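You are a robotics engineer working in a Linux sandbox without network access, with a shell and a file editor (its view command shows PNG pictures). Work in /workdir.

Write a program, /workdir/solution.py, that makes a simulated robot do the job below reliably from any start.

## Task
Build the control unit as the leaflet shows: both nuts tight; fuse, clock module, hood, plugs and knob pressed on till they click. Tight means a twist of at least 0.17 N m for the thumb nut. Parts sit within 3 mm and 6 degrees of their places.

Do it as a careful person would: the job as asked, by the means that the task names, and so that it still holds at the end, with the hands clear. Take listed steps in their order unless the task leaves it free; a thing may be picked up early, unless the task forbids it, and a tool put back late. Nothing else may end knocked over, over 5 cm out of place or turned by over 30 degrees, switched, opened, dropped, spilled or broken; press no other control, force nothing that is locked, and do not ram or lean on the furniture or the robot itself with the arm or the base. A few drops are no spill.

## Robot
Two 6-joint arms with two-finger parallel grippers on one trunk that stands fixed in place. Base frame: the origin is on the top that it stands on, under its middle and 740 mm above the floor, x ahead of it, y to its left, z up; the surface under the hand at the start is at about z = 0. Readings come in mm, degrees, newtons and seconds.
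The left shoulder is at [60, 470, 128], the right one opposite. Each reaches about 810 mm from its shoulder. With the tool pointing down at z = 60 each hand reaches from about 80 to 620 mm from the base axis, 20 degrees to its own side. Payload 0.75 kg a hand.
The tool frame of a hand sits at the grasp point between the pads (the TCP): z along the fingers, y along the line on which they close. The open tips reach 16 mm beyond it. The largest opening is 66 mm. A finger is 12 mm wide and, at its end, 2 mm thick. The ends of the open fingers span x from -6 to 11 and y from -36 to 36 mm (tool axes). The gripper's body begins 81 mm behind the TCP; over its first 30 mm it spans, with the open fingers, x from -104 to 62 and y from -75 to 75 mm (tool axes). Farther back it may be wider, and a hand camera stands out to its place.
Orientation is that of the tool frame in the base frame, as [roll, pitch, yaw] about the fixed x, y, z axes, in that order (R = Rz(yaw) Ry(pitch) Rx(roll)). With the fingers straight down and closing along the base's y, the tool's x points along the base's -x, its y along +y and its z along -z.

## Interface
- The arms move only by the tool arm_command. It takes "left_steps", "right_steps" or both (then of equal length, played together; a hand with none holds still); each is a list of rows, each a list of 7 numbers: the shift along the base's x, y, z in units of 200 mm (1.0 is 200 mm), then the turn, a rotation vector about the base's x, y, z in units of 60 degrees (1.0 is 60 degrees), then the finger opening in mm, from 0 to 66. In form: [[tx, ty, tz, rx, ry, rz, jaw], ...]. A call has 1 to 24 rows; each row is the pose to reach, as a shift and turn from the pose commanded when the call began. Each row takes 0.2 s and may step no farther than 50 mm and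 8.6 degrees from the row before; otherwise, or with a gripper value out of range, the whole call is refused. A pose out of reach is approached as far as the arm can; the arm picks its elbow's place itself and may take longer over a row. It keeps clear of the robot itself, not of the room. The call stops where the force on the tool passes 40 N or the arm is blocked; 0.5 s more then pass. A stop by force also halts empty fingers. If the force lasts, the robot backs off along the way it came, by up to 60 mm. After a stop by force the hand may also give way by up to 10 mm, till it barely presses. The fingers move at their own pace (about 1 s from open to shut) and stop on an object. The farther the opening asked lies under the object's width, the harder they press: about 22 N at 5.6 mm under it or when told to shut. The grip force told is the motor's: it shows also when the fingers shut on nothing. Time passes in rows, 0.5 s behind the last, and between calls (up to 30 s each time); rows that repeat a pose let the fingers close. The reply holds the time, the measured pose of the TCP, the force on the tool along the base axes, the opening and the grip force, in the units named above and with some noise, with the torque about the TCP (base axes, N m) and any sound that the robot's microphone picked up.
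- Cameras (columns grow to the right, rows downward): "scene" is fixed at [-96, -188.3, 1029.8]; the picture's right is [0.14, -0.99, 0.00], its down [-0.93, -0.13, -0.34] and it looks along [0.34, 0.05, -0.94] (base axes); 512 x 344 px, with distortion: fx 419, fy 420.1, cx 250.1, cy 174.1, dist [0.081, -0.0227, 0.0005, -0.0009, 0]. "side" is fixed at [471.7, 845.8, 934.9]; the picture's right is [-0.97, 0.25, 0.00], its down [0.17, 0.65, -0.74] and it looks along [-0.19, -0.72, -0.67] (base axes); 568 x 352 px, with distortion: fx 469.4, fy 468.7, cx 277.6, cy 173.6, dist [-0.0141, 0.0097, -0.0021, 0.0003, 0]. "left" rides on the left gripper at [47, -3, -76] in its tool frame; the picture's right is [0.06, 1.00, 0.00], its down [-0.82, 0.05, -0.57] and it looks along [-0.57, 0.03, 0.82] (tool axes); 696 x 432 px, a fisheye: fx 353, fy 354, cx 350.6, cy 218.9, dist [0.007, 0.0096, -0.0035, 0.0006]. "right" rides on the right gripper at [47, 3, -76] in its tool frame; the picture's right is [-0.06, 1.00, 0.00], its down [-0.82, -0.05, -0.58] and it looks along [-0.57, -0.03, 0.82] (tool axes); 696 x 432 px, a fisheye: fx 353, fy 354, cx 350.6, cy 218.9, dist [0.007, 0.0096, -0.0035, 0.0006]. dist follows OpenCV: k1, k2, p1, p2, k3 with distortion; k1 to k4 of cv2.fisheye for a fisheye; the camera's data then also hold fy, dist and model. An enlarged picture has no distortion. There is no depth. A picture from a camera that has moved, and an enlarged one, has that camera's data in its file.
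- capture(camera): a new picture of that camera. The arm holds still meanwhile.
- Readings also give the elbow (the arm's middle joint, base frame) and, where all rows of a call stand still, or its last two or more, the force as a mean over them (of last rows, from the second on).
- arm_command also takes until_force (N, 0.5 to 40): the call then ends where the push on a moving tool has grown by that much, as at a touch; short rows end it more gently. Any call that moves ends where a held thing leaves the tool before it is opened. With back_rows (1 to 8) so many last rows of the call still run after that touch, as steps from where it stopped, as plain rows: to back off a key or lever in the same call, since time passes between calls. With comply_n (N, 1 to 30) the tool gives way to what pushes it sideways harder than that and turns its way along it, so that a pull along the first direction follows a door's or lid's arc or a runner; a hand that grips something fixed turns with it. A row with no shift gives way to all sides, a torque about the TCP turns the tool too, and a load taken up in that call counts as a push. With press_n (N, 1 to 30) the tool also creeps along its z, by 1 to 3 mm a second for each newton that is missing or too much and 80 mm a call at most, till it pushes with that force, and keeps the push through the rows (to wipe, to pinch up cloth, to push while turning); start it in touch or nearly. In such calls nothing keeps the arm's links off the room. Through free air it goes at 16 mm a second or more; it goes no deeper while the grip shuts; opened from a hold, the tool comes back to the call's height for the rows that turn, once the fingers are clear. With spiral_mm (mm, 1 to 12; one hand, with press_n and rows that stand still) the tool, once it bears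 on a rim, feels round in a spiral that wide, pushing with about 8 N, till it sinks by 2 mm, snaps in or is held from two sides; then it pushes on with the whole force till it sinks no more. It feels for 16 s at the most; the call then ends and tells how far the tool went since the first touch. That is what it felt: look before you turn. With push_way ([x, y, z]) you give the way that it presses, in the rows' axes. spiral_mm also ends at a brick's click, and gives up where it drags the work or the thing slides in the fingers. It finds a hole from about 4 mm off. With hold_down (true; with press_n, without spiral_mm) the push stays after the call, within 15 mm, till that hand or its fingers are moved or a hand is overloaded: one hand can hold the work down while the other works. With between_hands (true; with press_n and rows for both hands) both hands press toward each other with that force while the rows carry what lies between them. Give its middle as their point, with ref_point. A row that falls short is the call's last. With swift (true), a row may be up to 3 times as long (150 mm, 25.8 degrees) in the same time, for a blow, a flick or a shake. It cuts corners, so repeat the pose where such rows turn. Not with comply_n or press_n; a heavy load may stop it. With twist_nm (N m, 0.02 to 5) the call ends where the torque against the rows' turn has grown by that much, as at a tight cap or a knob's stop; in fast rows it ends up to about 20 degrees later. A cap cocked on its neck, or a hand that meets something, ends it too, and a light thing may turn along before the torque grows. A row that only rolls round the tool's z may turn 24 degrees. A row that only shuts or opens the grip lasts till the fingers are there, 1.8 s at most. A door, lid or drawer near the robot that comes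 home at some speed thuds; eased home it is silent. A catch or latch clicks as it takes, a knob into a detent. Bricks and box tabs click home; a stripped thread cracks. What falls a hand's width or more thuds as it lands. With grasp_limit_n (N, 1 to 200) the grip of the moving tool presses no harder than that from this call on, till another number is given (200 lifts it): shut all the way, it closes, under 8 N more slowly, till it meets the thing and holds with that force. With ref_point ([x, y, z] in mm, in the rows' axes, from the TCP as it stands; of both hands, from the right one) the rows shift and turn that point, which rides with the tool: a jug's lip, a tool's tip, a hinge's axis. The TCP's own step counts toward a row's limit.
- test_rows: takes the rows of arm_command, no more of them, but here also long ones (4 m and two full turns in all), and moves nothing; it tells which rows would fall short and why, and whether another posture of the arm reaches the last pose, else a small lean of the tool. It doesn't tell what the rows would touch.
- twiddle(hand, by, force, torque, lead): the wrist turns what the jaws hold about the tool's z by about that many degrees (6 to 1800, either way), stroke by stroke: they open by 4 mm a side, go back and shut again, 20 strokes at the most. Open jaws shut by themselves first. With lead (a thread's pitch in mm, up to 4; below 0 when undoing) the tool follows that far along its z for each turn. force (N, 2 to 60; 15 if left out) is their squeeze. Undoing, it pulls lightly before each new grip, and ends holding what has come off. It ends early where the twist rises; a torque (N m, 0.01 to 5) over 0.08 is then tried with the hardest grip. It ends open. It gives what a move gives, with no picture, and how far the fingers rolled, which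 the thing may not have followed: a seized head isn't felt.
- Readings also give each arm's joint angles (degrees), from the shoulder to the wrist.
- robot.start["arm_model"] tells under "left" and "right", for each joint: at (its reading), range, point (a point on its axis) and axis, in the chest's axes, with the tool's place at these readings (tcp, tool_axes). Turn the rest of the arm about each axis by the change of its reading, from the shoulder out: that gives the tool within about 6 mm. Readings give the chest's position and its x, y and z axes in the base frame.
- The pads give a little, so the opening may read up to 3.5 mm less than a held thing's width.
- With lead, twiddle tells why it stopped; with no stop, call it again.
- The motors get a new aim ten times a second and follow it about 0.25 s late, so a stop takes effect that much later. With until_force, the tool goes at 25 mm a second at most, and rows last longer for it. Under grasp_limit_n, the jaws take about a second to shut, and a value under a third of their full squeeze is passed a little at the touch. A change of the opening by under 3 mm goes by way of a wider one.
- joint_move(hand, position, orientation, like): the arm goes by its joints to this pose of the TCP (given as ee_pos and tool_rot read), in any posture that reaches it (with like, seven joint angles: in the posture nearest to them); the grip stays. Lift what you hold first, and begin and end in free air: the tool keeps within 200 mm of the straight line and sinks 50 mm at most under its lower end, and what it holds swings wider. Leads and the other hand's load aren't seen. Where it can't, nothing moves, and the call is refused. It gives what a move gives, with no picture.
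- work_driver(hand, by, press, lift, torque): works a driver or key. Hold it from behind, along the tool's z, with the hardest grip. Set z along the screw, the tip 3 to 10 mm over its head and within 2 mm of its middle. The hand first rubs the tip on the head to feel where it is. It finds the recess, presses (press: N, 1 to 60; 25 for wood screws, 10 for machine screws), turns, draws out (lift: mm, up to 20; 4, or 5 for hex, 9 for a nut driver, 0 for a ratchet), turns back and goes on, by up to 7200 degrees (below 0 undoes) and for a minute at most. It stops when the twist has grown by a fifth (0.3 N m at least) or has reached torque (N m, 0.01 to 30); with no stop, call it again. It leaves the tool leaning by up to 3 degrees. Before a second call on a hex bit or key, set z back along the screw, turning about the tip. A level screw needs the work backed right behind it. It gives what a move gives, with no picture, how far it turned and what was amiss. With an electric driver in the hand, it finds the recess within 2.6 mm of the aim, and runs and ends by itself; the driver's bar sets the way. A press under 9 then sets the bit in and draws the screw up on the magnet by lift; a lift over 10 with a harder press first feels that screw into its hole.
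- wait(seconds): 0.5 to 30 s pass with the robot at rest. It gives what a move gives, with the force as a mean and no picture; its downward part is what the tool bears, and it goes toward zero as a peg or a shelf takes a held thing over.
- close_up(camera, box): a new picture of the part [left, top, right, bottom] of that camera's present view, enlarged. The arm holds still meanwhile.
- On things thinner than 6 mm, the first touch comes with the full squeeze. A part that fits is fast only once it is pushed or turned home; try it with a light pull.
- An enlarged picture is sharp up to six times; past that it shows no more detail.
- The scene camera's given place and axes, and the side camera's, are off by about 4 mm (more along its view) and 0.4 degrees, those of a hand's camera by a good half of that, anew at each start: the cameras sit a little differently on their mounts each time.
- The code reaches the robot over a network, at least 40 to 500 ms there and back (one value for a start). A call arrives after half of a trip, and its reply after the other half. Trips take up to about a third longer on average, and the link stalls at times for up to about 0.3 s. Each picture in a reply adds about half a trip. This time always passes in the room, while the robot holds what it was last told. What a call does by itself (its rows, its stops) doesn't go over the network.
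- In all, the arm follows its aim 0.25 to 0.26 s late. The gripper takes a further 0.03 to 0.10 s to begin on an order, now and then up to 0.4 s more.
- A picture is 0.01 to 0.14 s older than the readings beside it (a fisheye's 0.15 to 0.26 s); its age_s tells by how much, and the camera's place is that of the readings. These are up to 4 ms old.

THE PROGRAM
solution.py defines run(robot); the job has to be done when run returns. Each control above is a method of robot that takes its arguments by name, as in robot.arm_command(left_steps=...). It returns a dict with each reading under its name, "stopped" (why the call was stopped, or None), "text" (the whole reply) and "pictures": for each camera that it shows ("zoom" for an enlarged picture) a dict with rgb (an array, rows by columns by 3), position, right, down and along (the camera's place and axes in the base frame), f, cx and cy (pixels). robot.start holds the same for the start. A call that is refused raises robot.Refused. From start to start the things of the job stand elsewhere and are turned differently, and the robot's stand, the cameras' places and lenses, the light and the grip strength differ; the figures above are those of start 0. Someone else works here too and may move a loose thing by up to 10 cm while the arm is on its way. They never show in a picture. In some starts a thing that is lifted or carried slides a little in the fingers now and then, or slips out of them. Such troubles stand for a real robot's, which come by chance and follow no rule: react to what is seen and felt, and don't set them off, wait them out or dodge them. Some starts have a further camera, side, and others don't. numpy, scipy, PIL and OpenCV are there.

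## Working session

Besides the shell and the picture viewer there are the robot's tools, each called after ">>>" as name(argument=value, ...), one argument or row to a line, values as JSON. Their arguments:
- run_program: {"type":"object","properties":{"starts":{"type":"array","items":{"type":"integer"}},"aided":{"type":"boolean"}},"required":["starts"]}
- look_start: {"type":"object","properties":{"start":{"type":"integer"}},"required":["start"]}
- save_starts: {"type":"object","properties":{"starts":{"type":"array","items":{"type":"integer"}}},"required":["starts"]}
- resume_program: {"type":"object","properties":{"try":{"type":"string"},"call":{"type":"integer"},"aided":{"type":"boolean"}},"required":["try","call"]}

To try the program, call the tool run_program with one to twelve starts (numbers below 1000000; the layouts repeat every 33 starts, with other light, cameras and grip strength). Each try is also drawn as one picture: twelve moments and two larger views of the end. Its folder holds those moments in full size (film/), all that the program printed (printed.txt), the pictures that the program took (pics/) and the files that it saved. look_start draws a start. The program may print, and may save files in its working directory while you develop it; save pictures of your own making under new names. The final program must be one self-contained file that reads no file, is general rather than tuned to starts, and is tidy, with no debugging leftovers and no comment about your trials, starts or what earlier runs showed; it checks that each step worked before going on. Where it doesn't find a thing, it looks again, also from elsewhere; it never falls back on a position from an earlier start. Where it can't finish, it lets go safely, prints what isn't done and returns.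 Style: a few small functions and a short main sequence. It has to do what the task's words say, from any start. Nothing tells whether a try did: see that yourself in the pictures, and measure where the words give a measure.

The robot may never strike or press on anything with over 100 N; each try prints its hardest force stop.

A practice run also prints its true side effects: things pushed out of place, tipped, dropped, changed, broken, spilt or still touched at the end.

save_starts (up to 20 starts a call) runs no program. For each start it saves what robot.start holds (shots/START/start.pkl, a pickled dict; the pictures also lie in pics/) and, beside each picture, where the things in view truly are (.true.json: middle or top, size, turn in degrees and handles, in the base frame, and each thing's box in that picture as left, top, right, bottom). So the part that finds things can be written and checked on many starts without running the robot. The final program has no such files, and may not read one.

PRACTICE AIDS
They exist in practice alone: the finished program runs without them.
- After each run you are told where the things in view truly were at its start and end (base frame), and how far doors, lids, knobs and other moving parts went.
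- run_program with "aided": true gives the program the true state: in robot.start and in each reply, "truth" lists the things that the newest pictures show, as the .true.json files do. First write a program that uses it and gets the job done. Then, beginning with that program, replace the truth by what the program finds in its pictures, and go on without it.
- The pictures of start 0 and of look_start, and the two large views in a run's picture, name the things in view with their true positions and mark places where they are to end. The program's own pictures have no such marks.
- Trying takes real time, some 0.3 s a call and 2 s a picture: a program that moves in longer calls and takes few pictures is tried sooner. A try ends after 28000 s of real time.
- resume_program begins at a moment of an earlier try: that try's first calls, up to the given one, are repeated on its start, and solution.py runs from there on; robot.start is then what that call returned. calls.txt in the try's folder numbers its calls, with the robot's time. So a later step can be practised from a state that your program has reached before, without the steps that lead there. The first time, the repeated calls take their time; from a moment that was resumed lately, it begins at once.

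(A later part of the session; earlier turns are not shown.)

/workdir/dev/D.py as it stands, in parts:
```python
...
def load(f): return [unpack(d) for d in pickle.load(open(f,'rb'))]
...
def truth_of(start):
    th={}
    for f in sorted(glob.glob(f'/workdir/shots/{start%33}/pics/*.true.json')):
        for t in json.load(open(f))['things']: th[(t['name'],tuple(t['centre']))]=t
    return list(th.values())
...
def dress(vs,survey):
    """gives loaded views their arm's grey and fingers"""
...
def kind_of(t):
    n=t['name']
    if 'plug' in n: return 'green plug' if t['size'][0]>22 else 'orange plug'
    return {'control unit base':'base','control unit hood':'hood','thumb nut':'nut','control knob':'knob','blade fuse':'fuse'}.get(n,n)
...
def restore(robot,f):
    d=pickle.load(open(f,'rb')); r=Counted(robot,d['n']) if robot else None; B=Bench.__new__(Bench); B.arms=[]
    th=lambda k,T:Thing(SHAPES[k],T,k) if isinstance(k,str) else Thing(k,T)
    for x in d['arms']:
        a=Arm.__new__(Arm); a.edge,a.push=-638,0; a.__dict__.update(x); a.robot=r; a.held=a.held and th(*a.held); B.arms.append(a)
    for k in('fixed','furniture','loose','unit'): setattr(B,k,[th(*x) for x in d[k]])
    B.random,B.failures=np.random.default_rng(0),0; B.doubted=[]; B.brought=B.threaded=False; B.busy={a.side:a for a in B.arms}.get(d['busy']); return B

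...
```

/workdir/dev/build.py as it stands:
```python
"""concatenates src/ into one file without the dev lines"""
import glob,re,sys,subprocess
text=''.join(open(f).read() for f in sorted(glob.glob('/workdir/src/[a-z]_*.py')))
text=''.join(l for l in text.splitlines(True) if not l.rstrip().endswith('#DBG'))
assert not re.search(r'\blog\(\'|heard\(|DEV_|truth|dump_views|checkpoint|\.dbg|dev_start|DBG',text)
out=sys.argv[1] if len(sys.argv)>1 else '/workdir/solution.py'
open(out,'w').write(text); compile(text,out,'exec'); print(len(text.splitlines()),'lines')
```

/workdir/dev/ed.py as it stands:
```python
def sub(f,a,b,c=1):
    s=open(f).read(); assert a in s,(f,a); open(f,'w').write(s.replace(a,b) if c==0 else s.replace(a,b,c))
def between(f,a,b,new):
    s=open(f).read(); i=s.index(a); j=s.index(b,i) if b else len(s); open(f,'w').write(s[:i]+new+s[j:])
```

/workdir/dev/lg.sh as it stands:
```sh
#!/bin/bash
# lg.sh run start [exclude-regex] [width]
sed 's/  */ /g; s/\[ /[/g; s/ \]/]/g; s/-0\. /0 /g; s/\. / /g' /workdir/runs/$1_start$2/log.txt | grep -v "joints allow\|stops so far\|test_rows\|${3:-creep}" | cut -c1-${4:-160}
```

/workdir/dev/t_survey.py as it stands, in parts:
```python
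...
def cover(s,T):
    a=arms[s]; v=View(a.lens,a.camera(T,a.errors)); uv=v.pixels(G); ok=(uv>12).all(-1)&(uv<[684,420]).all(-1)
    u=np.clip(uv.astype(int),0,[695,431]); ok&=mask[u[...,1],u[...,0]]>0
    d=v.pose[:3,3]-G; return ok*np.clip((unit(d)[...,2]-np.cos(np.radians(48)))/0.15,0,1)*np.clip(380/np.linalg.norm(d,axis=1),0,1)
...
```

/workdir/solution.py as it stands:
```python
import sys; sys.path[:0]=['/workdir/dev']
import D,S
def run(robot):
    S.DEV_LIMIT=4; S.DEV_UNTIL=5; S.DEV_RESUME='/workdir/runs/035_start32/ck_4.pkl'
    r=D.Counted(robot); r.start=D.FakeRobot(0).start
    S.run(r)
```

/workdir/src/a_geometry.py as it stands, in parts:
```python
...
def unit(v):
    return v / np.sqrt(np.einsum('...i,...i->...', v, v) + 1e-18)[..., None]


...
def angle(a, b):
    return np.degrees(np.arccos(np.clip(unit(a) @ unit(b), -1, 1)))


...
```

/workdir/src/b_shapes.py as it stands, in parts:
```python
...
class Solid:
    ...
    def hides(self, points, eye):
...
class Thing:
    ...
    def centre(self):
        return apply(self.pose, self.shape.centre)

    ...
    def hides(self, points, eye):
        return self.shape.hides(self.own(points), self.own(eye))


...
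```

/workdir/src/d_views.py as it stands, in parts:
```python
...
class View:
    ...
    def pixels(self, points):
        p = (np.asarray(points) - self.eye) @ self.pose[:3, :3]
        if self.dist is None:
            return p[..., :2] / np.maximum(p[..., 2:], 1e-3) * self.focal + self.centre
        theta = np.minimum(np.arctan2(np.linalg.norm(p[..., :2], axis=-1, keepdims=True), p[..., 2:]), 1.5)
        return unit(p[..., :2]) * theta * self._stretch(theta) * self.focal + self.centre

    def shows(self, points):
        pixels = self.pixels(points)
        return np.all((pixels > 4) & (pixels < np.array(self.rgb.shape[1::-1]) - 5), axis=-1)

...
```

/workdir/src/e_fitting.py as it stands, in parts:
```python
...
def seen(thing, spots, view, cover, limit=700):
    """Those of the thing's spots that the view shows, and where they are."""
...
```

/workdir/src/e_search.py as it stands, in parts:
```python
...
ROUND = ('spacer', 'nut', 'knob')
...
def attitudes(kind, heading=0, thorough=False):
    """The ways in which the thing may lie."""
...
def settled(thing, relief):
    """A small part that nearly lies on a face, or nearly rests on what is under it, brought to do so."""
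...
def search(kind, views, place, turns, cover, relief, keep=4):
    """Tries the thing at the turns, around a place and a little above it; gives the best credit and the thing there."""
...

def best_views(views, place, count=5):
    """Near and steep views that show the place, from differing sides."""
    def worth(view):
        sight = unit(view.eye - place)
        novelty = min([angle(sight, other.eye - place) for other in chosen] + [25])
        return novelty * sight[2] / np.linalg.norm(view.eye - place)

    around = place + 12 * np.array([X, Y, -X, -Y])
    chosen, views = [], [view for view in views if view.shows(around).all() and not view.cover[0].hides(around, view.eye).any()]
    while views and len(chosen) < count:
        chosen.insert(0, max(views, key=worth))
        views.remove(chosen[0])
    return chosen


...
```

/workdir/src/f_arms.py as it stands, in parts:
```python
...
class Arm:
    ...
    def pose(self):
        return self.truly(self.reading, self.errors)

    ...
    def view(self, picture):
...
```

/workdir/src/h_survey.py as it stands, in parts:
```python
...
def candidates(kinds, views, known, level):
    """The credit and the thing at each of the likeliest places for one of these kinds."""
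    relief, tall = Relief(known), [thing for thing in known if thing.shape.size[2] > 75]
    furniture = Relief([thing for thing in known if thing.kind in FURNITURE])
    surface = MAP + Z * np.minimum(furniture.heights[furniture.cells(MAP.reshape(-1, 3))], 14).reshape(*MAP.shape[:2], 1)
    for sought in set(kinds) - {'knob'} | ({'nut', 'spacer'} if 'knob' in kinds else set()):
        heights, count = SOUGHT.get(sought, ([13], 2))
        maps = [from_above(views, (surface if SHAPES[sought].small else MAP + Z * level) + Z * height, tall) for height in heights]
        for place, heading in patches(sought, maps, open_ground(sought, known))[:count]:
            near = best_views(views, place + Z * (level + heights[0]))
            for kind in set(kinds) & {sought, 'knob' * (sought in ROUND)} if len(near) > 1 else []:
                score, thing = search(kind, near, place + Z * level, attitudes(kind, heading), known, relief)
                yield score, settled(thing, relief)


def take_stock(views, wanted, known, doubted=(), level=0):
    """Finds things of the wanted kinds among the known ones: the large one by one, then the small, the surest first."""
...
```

```bash
cd /workdir; dev/lg.sh 042 32 "creep" 200; cat /tmp/w/t2.txt
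```

```text
examine right [0.6 -0.5 -0.5 -0.1 0 -0.] tilt 11.25 0.67 o 0.69 [0 0 0.] [p1]
hover [-0.2 0.2 0 0.1 0.1 -0.1] 0.85 tilt 11.24 [3.4 0 74.5] [p2]
shut [-0.2 0.4 0 0 -0.1 0.4] 57.50 58
 bear 2.86 [1.2, -0.5, 0.7] [-0.5 -0.4]
 bear 1.24 [0.2, -0.5, 12.4] [0.6 0.2]
down [-0.2 -0.1 -0.3 0.1 0.1 -0.1]
TROUBLE logic board: there is no room to grasp the logic board 
survey tray:0.41 foam:0.45 rack:0.50 hood:0.60 logi:0.54 disp:0.44 gree:0.54 spac:0.54 oran:0.51 cloc:0.49 spac:0.49 knob:0.48 nut:0.44 nut:0.44
examine right [0.3 -0.3 -0.4 -1.1 -0.2 -0.1] tilt 0.69 0.57 o 0.72 [0 0 0.] [p3]
hover [0.4 -0.2 0 0 0 0.2] 0.78 tilt 0.56 [34.6 6 20.] [p4]
shut [0.3 -0.3 -0.4 0 -0.3 0.1] 17.90 18.40
in hand [-0.1 0.1 3.6 0.1 4.5 -0.3] 0.77 17.90 [p5]
track [0.9 -0.2 0.1 0 -0.1 -0.7] 0.14 27 0.54 0.58 [p6]
guide [-0.3 -0.5 0 0 0 0.3] 0.60
 close in 0.59 [-0.4 -0.3 -0.1 0.1 0 -0.1]
 bear -0.57 [0.2, 0.3, 2.1] [-0.1 0.5]
in hand [0.3 0 1.7 0.1 2.3 -0.] 0.74 17.90 [p7]
probe [-0.4 -0.2 26.7 -2.2 -0.1 -0.2] [8.8 4.7] [0.2, 0.3, 2.1]
 bear 14.73 [0.4, 0.8, 3.1] [0.2 0.4]
 bear 2.09 [0.3, 0.5, 4.0] [-0.3 0.2]
 bear 0.30 [0.4, -0.6, 8.4] [0.1 -0.2]
home 0.80 [0.4, -0.6, 8.4]
track [-1.2 -0.4 0.8 0.1 0 0.4] 0.94 1 0.69 0.69 [p8]
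placed [0 -0.1 0.2 -0.1 0.6 -0.] 0.70 0.56 [p9]
checkpoint 5 call 481 clock 755.60
028_start12 nut0.62 nut0.58 knob0.46 | nut:0.31/0.62/0.00 nut:0.36/0.58/0.00 knob:0.46/0.16/0.21
028_start13 nut0.50 knob0.47[WRONG hood 84] nut0.37 | nut:0.32/0.50/0.00 nut:0.19/0.37/0.00 knob:0.31/0.00/0.34
028_start14 nut0.53 knob0.43 nut0.33 | nut:0.17/0.33/0.00 nut:0.29/0.53/0.00 knob:0.43/0.00/0.22
028_start15 knob0.52 nut0.43 nut0.37 | nut:0.24/0.37/0.00 nut:0.25/0.43/0.00 knob:0.52/0.17/0.24
028_start16 nut0.47 nut0.42 knob0.39 | nut:0.27/0.42/0.00 nut:0.30/0.47/0.00 knob:0.39/0.00/0.29
028_start17 nut0.51 knob0.51 nut0.28 | nut:0.16/0.28/0.00 nut:0.27/0.51/0.00 knob:0.51/0.00/0.21
028_start18 nut0.53 nut0.52 knob0.37 | nut:0.33/0.53/0.00 nut:0.30/0.52/0.00 knob:0.37/0.00/0.27
028_start19 nut0.61 knob0.39 nut0.28 | nut:0.33/0.61/0.00 nut:0.16/0.28/0.00 knob:0.39/0.20/0.27
/028_start2 nut0.52 knob0.46 nut0.42 | nut:0.21/0.42/0.00 nut:0.27/0.52/0.00 knob:0.46/0.00/0.23
/028_start5 nut0.52 nut0.51 knob0.39 | nut:0.28/0.51/0.00 nut:0.27/0.52/0.00 knob:0.39/0.00/0.28
034_start20 nut0.62 knob0.51 nut0.29 | nut:0.00/0.29/0.00 nut:0.35/0.62/0.00 knob:0.51/0.00/0.24
034_start21 nut0.52 nut0.45 knob0.42 | nut:0.26/0.45/0.00 nut:0.31/0.52/0.00 knob:0.42/0.00/0.28
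034_start22 knob0.52 nut0.44[WRONG hood 68] nut0.36 | nut:0.19/0.35/0.00 nut:0.23/0.36/0.00 knob:0.52/0.00/0.26
034_start23 nut0.44 nut0.40 knob0.36 | nut:0.23/0.44/0.00 nut:0.24/0.40/0.00 knob:0.36/0.00/0.23
```

```bash
cd /workdir; cat > /tmp/w/t3.py <<'E'
import sys; sys.path[:0]=['/workdir/dev']
from D import *
tiles=[]
for r in sys.argv[1:]:
    r='/workdir/runs/'+r
    s=int(r.split('start')[-1]); B=restore(None,r+'/ck_1.pkl'); sv=load(r+'/survey0.pkl'); dress(sv,sv)
    known=B.fixed+B.furniture+B.unit[:1]+[t for t in B.loose if not t.shape.small]
    known+=take_stock(sv,['supply board'],known)
    take_stock.found=[]
    F=take_stock(sv,['knob','nut','nut',*['spacer']*4],known)
    T=[(kind_of(t),np.array(t['centre'])) for t in truth_of(s)]
    for q,t in sorted(take_stock.found,key=lambda p:-p[0]):
        k,c=min(T,key=lambda kc:np.linalg.norm(kc[1]-t.centre)); d=np.linalg.norm(c-t.centre)
        if d>16 and q>0.3:
            near=best_views(sv,t.centre); print(r[-11:],t.kind,round(q,2),t.centre,angle(t.pose[:3,2],Z),[(len(seen(t,t.shape.edges,v,known)[1]),len(seen(t,t.shape.edges,v,[])[1])) for v in near])
            row=[]
            for v in near:
                im=cv2.resize(v.rgb[...,::-1],None,fx=3,fy=3); 
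                for p in v.pixels(seen(t,t.shape.edges,v,known)[1]): cv2.circle(im,(int(p[0]*3+1),int(p[1]*3+1)),0,(255,0,255),-1)
                row.append(cv2.getRectSubPix(im,(220,220),tuple(map(float,3*v.pixels(t.centre)))))
            tiles.append(np.hstack(row+[row[0]*0]*(5-len(row))))
cv2.imwrite('/workdir/pics/m1.png',np.vstack(tiles))
E
python3 /tmp/w/t3.py 028_start13 034_start22; tail -n +15 /tmp/w/t2.txt
```

```text
028_start13 knob 0.47 [ 296.47 -444.88   10.81] 90.00000482627813 [(4, 182), (0, 182), (0, 179), (0, 182), (180, 180)]
028_start13 spacer 0.38 [227.05 312.87  16.64] 89.9999978553346 [(94, 94), (122, 126)]
034_start22 nut 0.44 [ 274.41 -512.05   12.89] 100.86640654739763 [(0, 169), (4, 182), (0, 178), (186, 186)]
034_start24 knob0.56 nut0.53 nut0.42 | nut:0.32/0.53/0.00 nut:0.23/0.42/0.00 knob:0.56/0.00/0.25
034_start25 nut0.61 nut0.45 knob0.39 | nut:0.25/0.45/0.00 nut:0.35/0.61/0.00 knob:0.39/0.00/0.24
```

View /workdir/pics/m1.png

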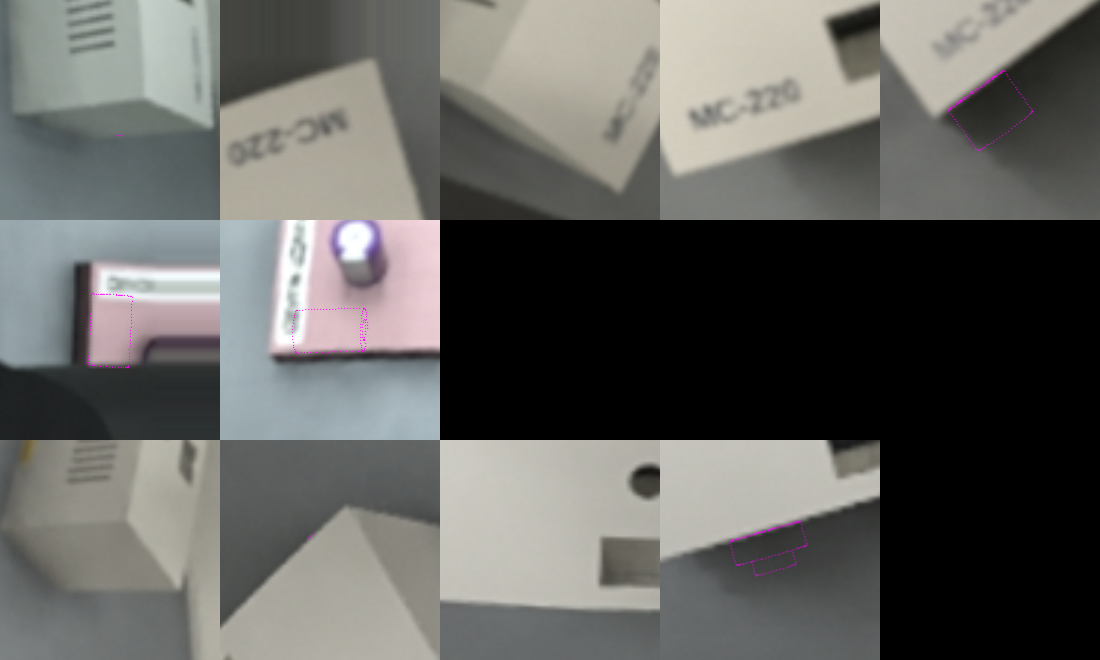

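```bash
cd /workdir; pkill -f t2.py; python3 - <<'E'
import sys; sys.path[:0]=['/workdir/dev']
from ed import *
sub('src/e_search.py','''def best_views(views, place, count=5):
    """Near and steep views that show the place, from differing sides."""''','''def best_views(views, place, cover=(), count=5):
    """Near and steep views that show the place, from differing sides."""''')
sub('src/e_search.py','''    around = place + 12 * np.array([X, Y, -X, -Y])
    chosen, views = [], [view for view in views if view.shows(around).all() and not view.cover[0].hides(around, view.eye).any()]
''','''    around, chosen = place + 12 * np.array([X, Y, -X, -Y]), []
    views = [view for view in views if view.shows(around).all() and not view.cover[0].hides(around, view.eye).any()
             and not any(thing.hides(around, view.eye).sum() > 2 for thing in cover)]
''')
sub('src/h_survey.py','''            near = best_views(views, place + Z * (level + heights[0]))
            for kind in set(kinds) & {sought, 'knob' * (sought in ROUND)} if len(near) > 1 else []:
                score, thing = search(kind, near, place + Z * level, attitudes(kind, heading), known, relief)
                yield score, settled(thing, relief)
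''','''            near = best_views(views, place + Z * (level + heights[0]), tall * SHAPES[sought].small)
            for kind in set(kinds) & {sought, 'knob' * (sought in ROUND)} if near else []:
                score, thing = search(kind, near, place + Z * level, attitudes(kind, heading), known, relief)
                witnesses = sum(len(seen(thing, thing.shape.edges, view, tall)[1]) > 30 for view in near)
                yield score * min(0.2 + 0.3 * witnesses, 1), settled(thing, relief)
''')
E
cat > /tmp/w/t2.py <<'E'
import sys; sys.path[:0]=['/workdir/dev']
from D import *
R=[r for r in sorted(glob.glob('/workdir/runs/03[45]_start*')+glob.glob('/workdir/runs/028_start*')) if os.path.exists(r+'/ck_1.pkl')]
for r in R[int(sys.argv[1])::2]:
    s=int(r.split('start')[-1]); B=restore(None,r+'/ck_1.pkl'); sv=load(r+'/survey0.pkl'); dress(sv,sv)
    known=B.fixed+B.furniture+B.unit[:1]+[t for t in B.loose if not t.shape.small]
    known+=take_stock(sv,['supply board'],known)
    take_stock.found=[]; W=['fuse','green plug','orange plug','clock module','knob','nut','nut',*['spacer']*4]
    F=take_stock(sv,W,known)
    T=[(kind_of(t),np.array(t['centre'])) for t in truth_of(s)]
    txt=[]
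    for t in F:
        k,c=min(T,key=lambda kc:np.linalg.norm(kc[1]-t.centre)); d=np.linalg.norm(c-t.centre)
        txt.append('%s%.2f'%(t.kind[:2],t.dbg[0])+('' if k==t.kind and d<18 else '[WRONG %s %.0f %s]'%(k,d,t.centre.round())))
    rej=max([(round(q,2),t.kind) for q,t in take_stock.found if all(np.linalg.norm(t.centre-c)>18 for k,c in T)]+[(0,'')])
    print(r[-11:],*txt,'missing',len(W)-len(F),'false %.2f %s'%rej,flush=True)
E
(python3 /tmp/w/t2.py 0 > /tmp/w/t2a.txt 2>&1 & python3 /tmp/w/t2.py 1 > /tmp/w/t2b.txt 2>&1; wait); cat /tmp/w/t2[ab].txt | sort
```

```text
                                                               ~~~~~^~~~~~~~~~~~~~~~~~~~~~
                                                               ~~~~~^~~~~~~~~~~~~~~~~~~~~~
                              ~~~~~~~~~~^^^^^^^^^^^^^^^^^^^^^^^^^^^^^^^^^^^^
                              ~~~~~~~~~~^^^^^^^^^^^^^^^^^^^^^^^^^^^^^^^^^^^^
           ~~~~~~~~~~^^^^^^^^^^^^^^^^^^^^^^^^^^^
           ~~~~~~~~~~^^^^^^^^^^^^^^^^^^^^^^^^^^^
    known+=take_stock(sv,['supply board'],known)
    known+=take_stock(sv,['supply board'],known)
    near = best_views(views, place + Z * (level + heights[0]), tall * SHAPES[sought].small)
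    near = best_views(views, place + Z * (level + heights[0]), tall * SHAPES[sought].small)
    rated = [pair for pair in candidates(kinds, views, known + found, level) if pair[0] > 0.15]
    rated = [pair for pair in candidates(kinds, views, known + found, level) if pair[0] > 0.15]
  File "/tmp/w/t2.py", line 7, in <module>
  File "/tmp/w/t2.py", line 7, in <module>
  File "/workdir/src/h_survey.py", line 59, in candidates
  File "/workdir/src/h_survey.py", line 59, in candidates
  File "/workdir/src/h_survey.py", line 73, in take_stock
  File "/workdir/src/h_survey.py", line 73, in take_stock
Traceback (most recent call last):
Traceback (most recent call last):
TypeError: can't multiply sequence by non-int of type 'numpy.bool'
TypeError: can't multiply sequence by non-int of type 'numpy.bool'
```

```bash
cd /workdir; sed -i 's/tall \* SHAPES\[sought\].small)/tall if SHAPES[sought].small else [])/' src/h_survey.py; (python3 /tmp/w/t2.py 0 > /tmp/w/t2a.txt 2>&1 & python3 /tmp/w/t2.py 1 > /tmp/w/t2b.txt 2>&1; wait); cat /tmp/w/t2[ab].txt | sort
```

```text
Still running in the background as job /tmp/bash_jobs.1000/ee1e58e98577 (pid 2493).
```

```bash
cat /tmp/bash_jobs.1000/ee1e58e98577/stdout
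```

```text
/028_start2 sp0.58 fu0.55 gr0.52 sp0.52 nu0.52 sp0.51 sp0.51 cl0.48 kn0.46 nu0.42 or0.40 missing 0 false 0.24 knob
/028_start5 cl0.65 gr0.57 fu0.55 sp0.54 nu0.52 sp0.51 nu0.51 sp0.51 sp0.50 or0.48 kn0.39 missing 0 false 0.23 nut
028_start12 nu0.62 cl0.60 nu0.58 gr0.57 sp0.53 fu0.51 sp0.47 sp0.47 kn0.46 or0.46 sp0.43 missing 0 false 0.18 spacer
028_start13 sp0.59 cl0.56 or0.54 fu0.52 sp0.51 sp0.50 nu0.50 sp0.49 gr0.47 nu0.37 kn0.31 missing 0 false 0.30 spacer
028_start14 sp0.65 sp0.59 fu0.56 or0.55 sp0.53 nu0.53 sp0.51 gr0.50 cl0.46 kn0.43 nu0.33 missing 0 false 0.24 spacer
028_start15 sp0.57 sp0.53 gr0.52 kn0.52 sp0.51 fu0.50 or0.50 sp0.49 cl0.47 nu0.43 nu0.37 missing 0 false 0.26 knob
028_start16 cl0.63 sp0.57 sp0.55 sp0.53 or0.52 gr0.51 sp0.48 nu0.47 fu0.47 nu0.42 kn0.39 missing 0 false 0.24 nut
028_start17 fu0.64 cl0.60 sp0.58 sp0.57 or0.56 sp0.54 sp0.54 nu0.51 kn0.51 gr0.50 nu0.28 missing 0 false 0.20 nut
028_start18 sp0.61 nu0.53 nu0.52 sp0.51 sp0.50 cl0.48 gr0.48 sp0.45 kn0.37 or0.36 fu0.35 missing 0 false 0.26 spacer
028_start19 nu0.61 sp0.61 or0.59 fu0.59 gr0.58 sp0.57 cl0.56 sp0.55 sp0.50 kn0.39 nu0.28 missing 0 false 0.23 spacer
034_start20 nu0.62 sp0.60 gr0.54 sp0.54 sp0.52 kn0.51 sp0.50 cl0.49 fu0.47 or0.45 nu0.29 missing 0 false 0.25 spacer
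034_start21 cl0.59 gr0.56 sp0.52 nu0.52 sp0.52 sp0.51 or0.47 sp0.46 nu0.45 kn0.42 fu0.35 missing 0 false 0.25 spacer
034_start22 cl0.63 sp0.57 sp0.53 kn0.52 gr0.52 sp0.49 sp0.48 or0.48 fu0.43 nu0.36 nu0.35 missing 0 false 0.28 spacer
034_start23 sp0.63 cl0.59 sp0.59 sp0.56 gr0.54 sp0.51 nu0.44 or0.42 nu0.40 fu0.39 kn0.36 missing 0 false 0.29 spacer
034_start24 sp0.61 cl0.58 or0.58 kn0.56 fu0.56 nu0.53 sp0.51 sp0.50 sp0.49 gr0.44 nu0.42 missing 0 false 0.20 nut
034_start25 sp0.67 gr0.64 nu0.61 sp0.59 sp0.57 fu0.55 sp0.55 or0.52 cl0.47 nu0.45 kn0.39 missing 0 false 0.31 spacer
034_start26 sp0.60 sp0.54 sp0.50 nu0.49 nu0.49 sp0.48 fu0.43 cl0.39 gr0.38 or0.37 kn0.34 missing 0 false 0.26 spacer
034_start27 sp0.63 or0.62 gr0.59 sp0.58 sp0.58 sp0.57 fu0.57 cl0.56 nu0.54 nu0.53 kn0.43 missing 0 false 0.25 nut
034_start28 sp0.68 nu0.62 sp0.61 cl0.60 gr0.60 fu0.53 kn0.53 or0.48 sp0.48 sp0.44 nu0.34 missing 0 false 0.25 spacer
034_start29 sp0.56 sp0.52 fu0.52 cl0.49 sp0.49 or0.46 nu0.44 gr0.43 nu0.42 sp0.41 kn0.36 missing 0 false 0.19 nut
035_start30 cl0.62 sp0.60 fu0.58 sp0.56 sp0.52 gr0.48 or0.46 nu0.44 nu0.41 kn0.39 sp0.24[WRONG spacer 50 [230. 313.  18.]] missing 0 false 0.24 spacer
035_start31 sp0.58 sp0.56 sp0.54 cl0.52 or0.50 nu0.48 gr0.46 sp0.46 kn0.39 nu0.32 fu0.29 missing 0 false 0.20 nut
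035_start32 gr0.59 sp0.56 sp0.55 sp0.54 sp0.52 or0.51 cl0.50 fu0.50 kn0.45 nu0.43 nu0.43 missing 0 false 0.25 spacer
035_start33 sp0.70 sp0.66 sp0.62 cl0.62 gr0.62 sp0.56 fu0.56 or0.54 nu0.48 nu0.47 kn0.46 missing 0 false 0.28 spacer
035_start34 cl0.59 fu0.57 sp0.55 sp0.54 gr0.53 sp0.52 sp0.52 nu0.49 or0.48 kn0.43 nu0.43 missing 0 false 0.28 spacer
035_start36 sp0.67 nu0.60 sp0.56 sp0.55 gr0.53 sp0.53 nu0.53 kn0.51 cl0.50 fu0.47 or0.43 missing 0 false 0.28 spacer
035_start37 sp0.66 sp0.66 sp0.64 sp0.63 nu0.62 fu0.62 nu0.55 gr0.54 or0.54 kn0.53 cl0.43 missing 0 false 0.28 spacer
035_start39 nu0.60 cl0.58 gr0.57 sp0.55 sp0.54 or0.54 kn0.52 sp0.51 sp0.49 fu0.45 nu0.44 missing 0 false 0.29 spacer
035_start40 sp0.60 sp0.58 gr0.56 sp0.53 nu0.53 or0.45 sp0.44 kn0.41 cl0.41 nu0.40 fu0.40 missing 0 false 0.26 spacer
035_start41 nu0.56 sp0.55 sp0.55 cl0.54 nu0.53 sp0.52 fu0.49 sp0.48 gr0.48 or0.41 kn0.40 missing 0 false 0.21 spacer
035_start42 cl0.65 sp0.60 sp0.57 sp0.56 or0.56 fu0.56 kn0.54 sp0.52 nu0.50 gr0.46 nu0.39 missing 0 false 0.22 spacer
035_start43 cl0.58 sp0.55 sp0.52 sp0.49 fu0.47 sp0.47 gr0.46 or0.45 nu0.44 kn0.37 nu0.31 missing 0 false 0.25 spacer
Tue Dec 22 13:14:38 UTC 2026
```

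```bash
cd /workdir; python3 dev/build.py; cp -r src bak/src_run043; cp solution.py bak/solution_043.py; grep -n "print(\|open(\|import " solution.py; awk 'length>150' solution.py | wc -l; python3 -m pyflakes solution.py 2>&1 | head; grep -n "#" solution.py | grep -v "# -----" | sed 's/.*#/#/' ; head -5 runs/042_start32/calls.txt | cut -c1-300
```

```text
1923 lines
5:import functools
6:import itertools
7:from dataclasses import dataclass, field
9:import cv2
10:import numpy as np
11:from scipy.spatial.transform import Rotation
515:def footprint(corners):
683:            taken |= footprint(apply(thing.pose, np.vstack([low, high])))
1907:            print(f'{steps[0][0]}: {trouble}')
1922:        print(trouble)
1923:    print('Not done: ' + ', '.join(step[0] for step in steps) if steps else 'The control unit is built.')
3
python3.13: No module named pyflakes
# Hue, its spread, saturation from and to, brightness from and to; the bench is grey and of brightness 1.
# what the hood leaves to be seen of the display board
# that of another job, beside the foam
# pixels by which a whole picture lies beside the enlarged ones
# degrees by which each joint trails its aim
# more for each mm of reach
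# of the joints, in N mm for each degree
# shift and turn
# the thing in the fingers, in the tool's axes, and the pose that it was taken from
# the bench's colour in this camera
# the y of the bench's right edge, the nearest possible till it is seen; a wall stands just beyond
# the downward force that the aim allows for
# a catch that lets go again pops
# Joint offsets, the camera's shift and turn on its mount, the shoulder's shift.
# The heights at which a kind is looked for, and at how many places.
# Where a part may be pinched: the point, the direction of closing (none for any diameter) and the width; the two best first.
# in the tool's axes; the pad reaches 5 mm farther to the tip and to each side
# the radius of an arm's stand
# farther out an arm is too unsteady
# things that a close look did not bear out; the arm last at work
# whether the part in work has been taken to the unit; a nut, seen down its thread
# after failures, other ways are tried
# it may lie under a large part
# N m; well above what is asked, for the reading holds some friction
# The leaflet's steps: the part, its place in the axes of the base, and how high above that it enters its guide.
# if it is not there, or after two presses in vain, it is looked for anew
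# a click is missing; these parts can still be reached
1 2.4 s arm_command
2 4.6 s arm_command
3 8.6 s arm_command
4 9.6 s wait
5 9.7 s capture
```

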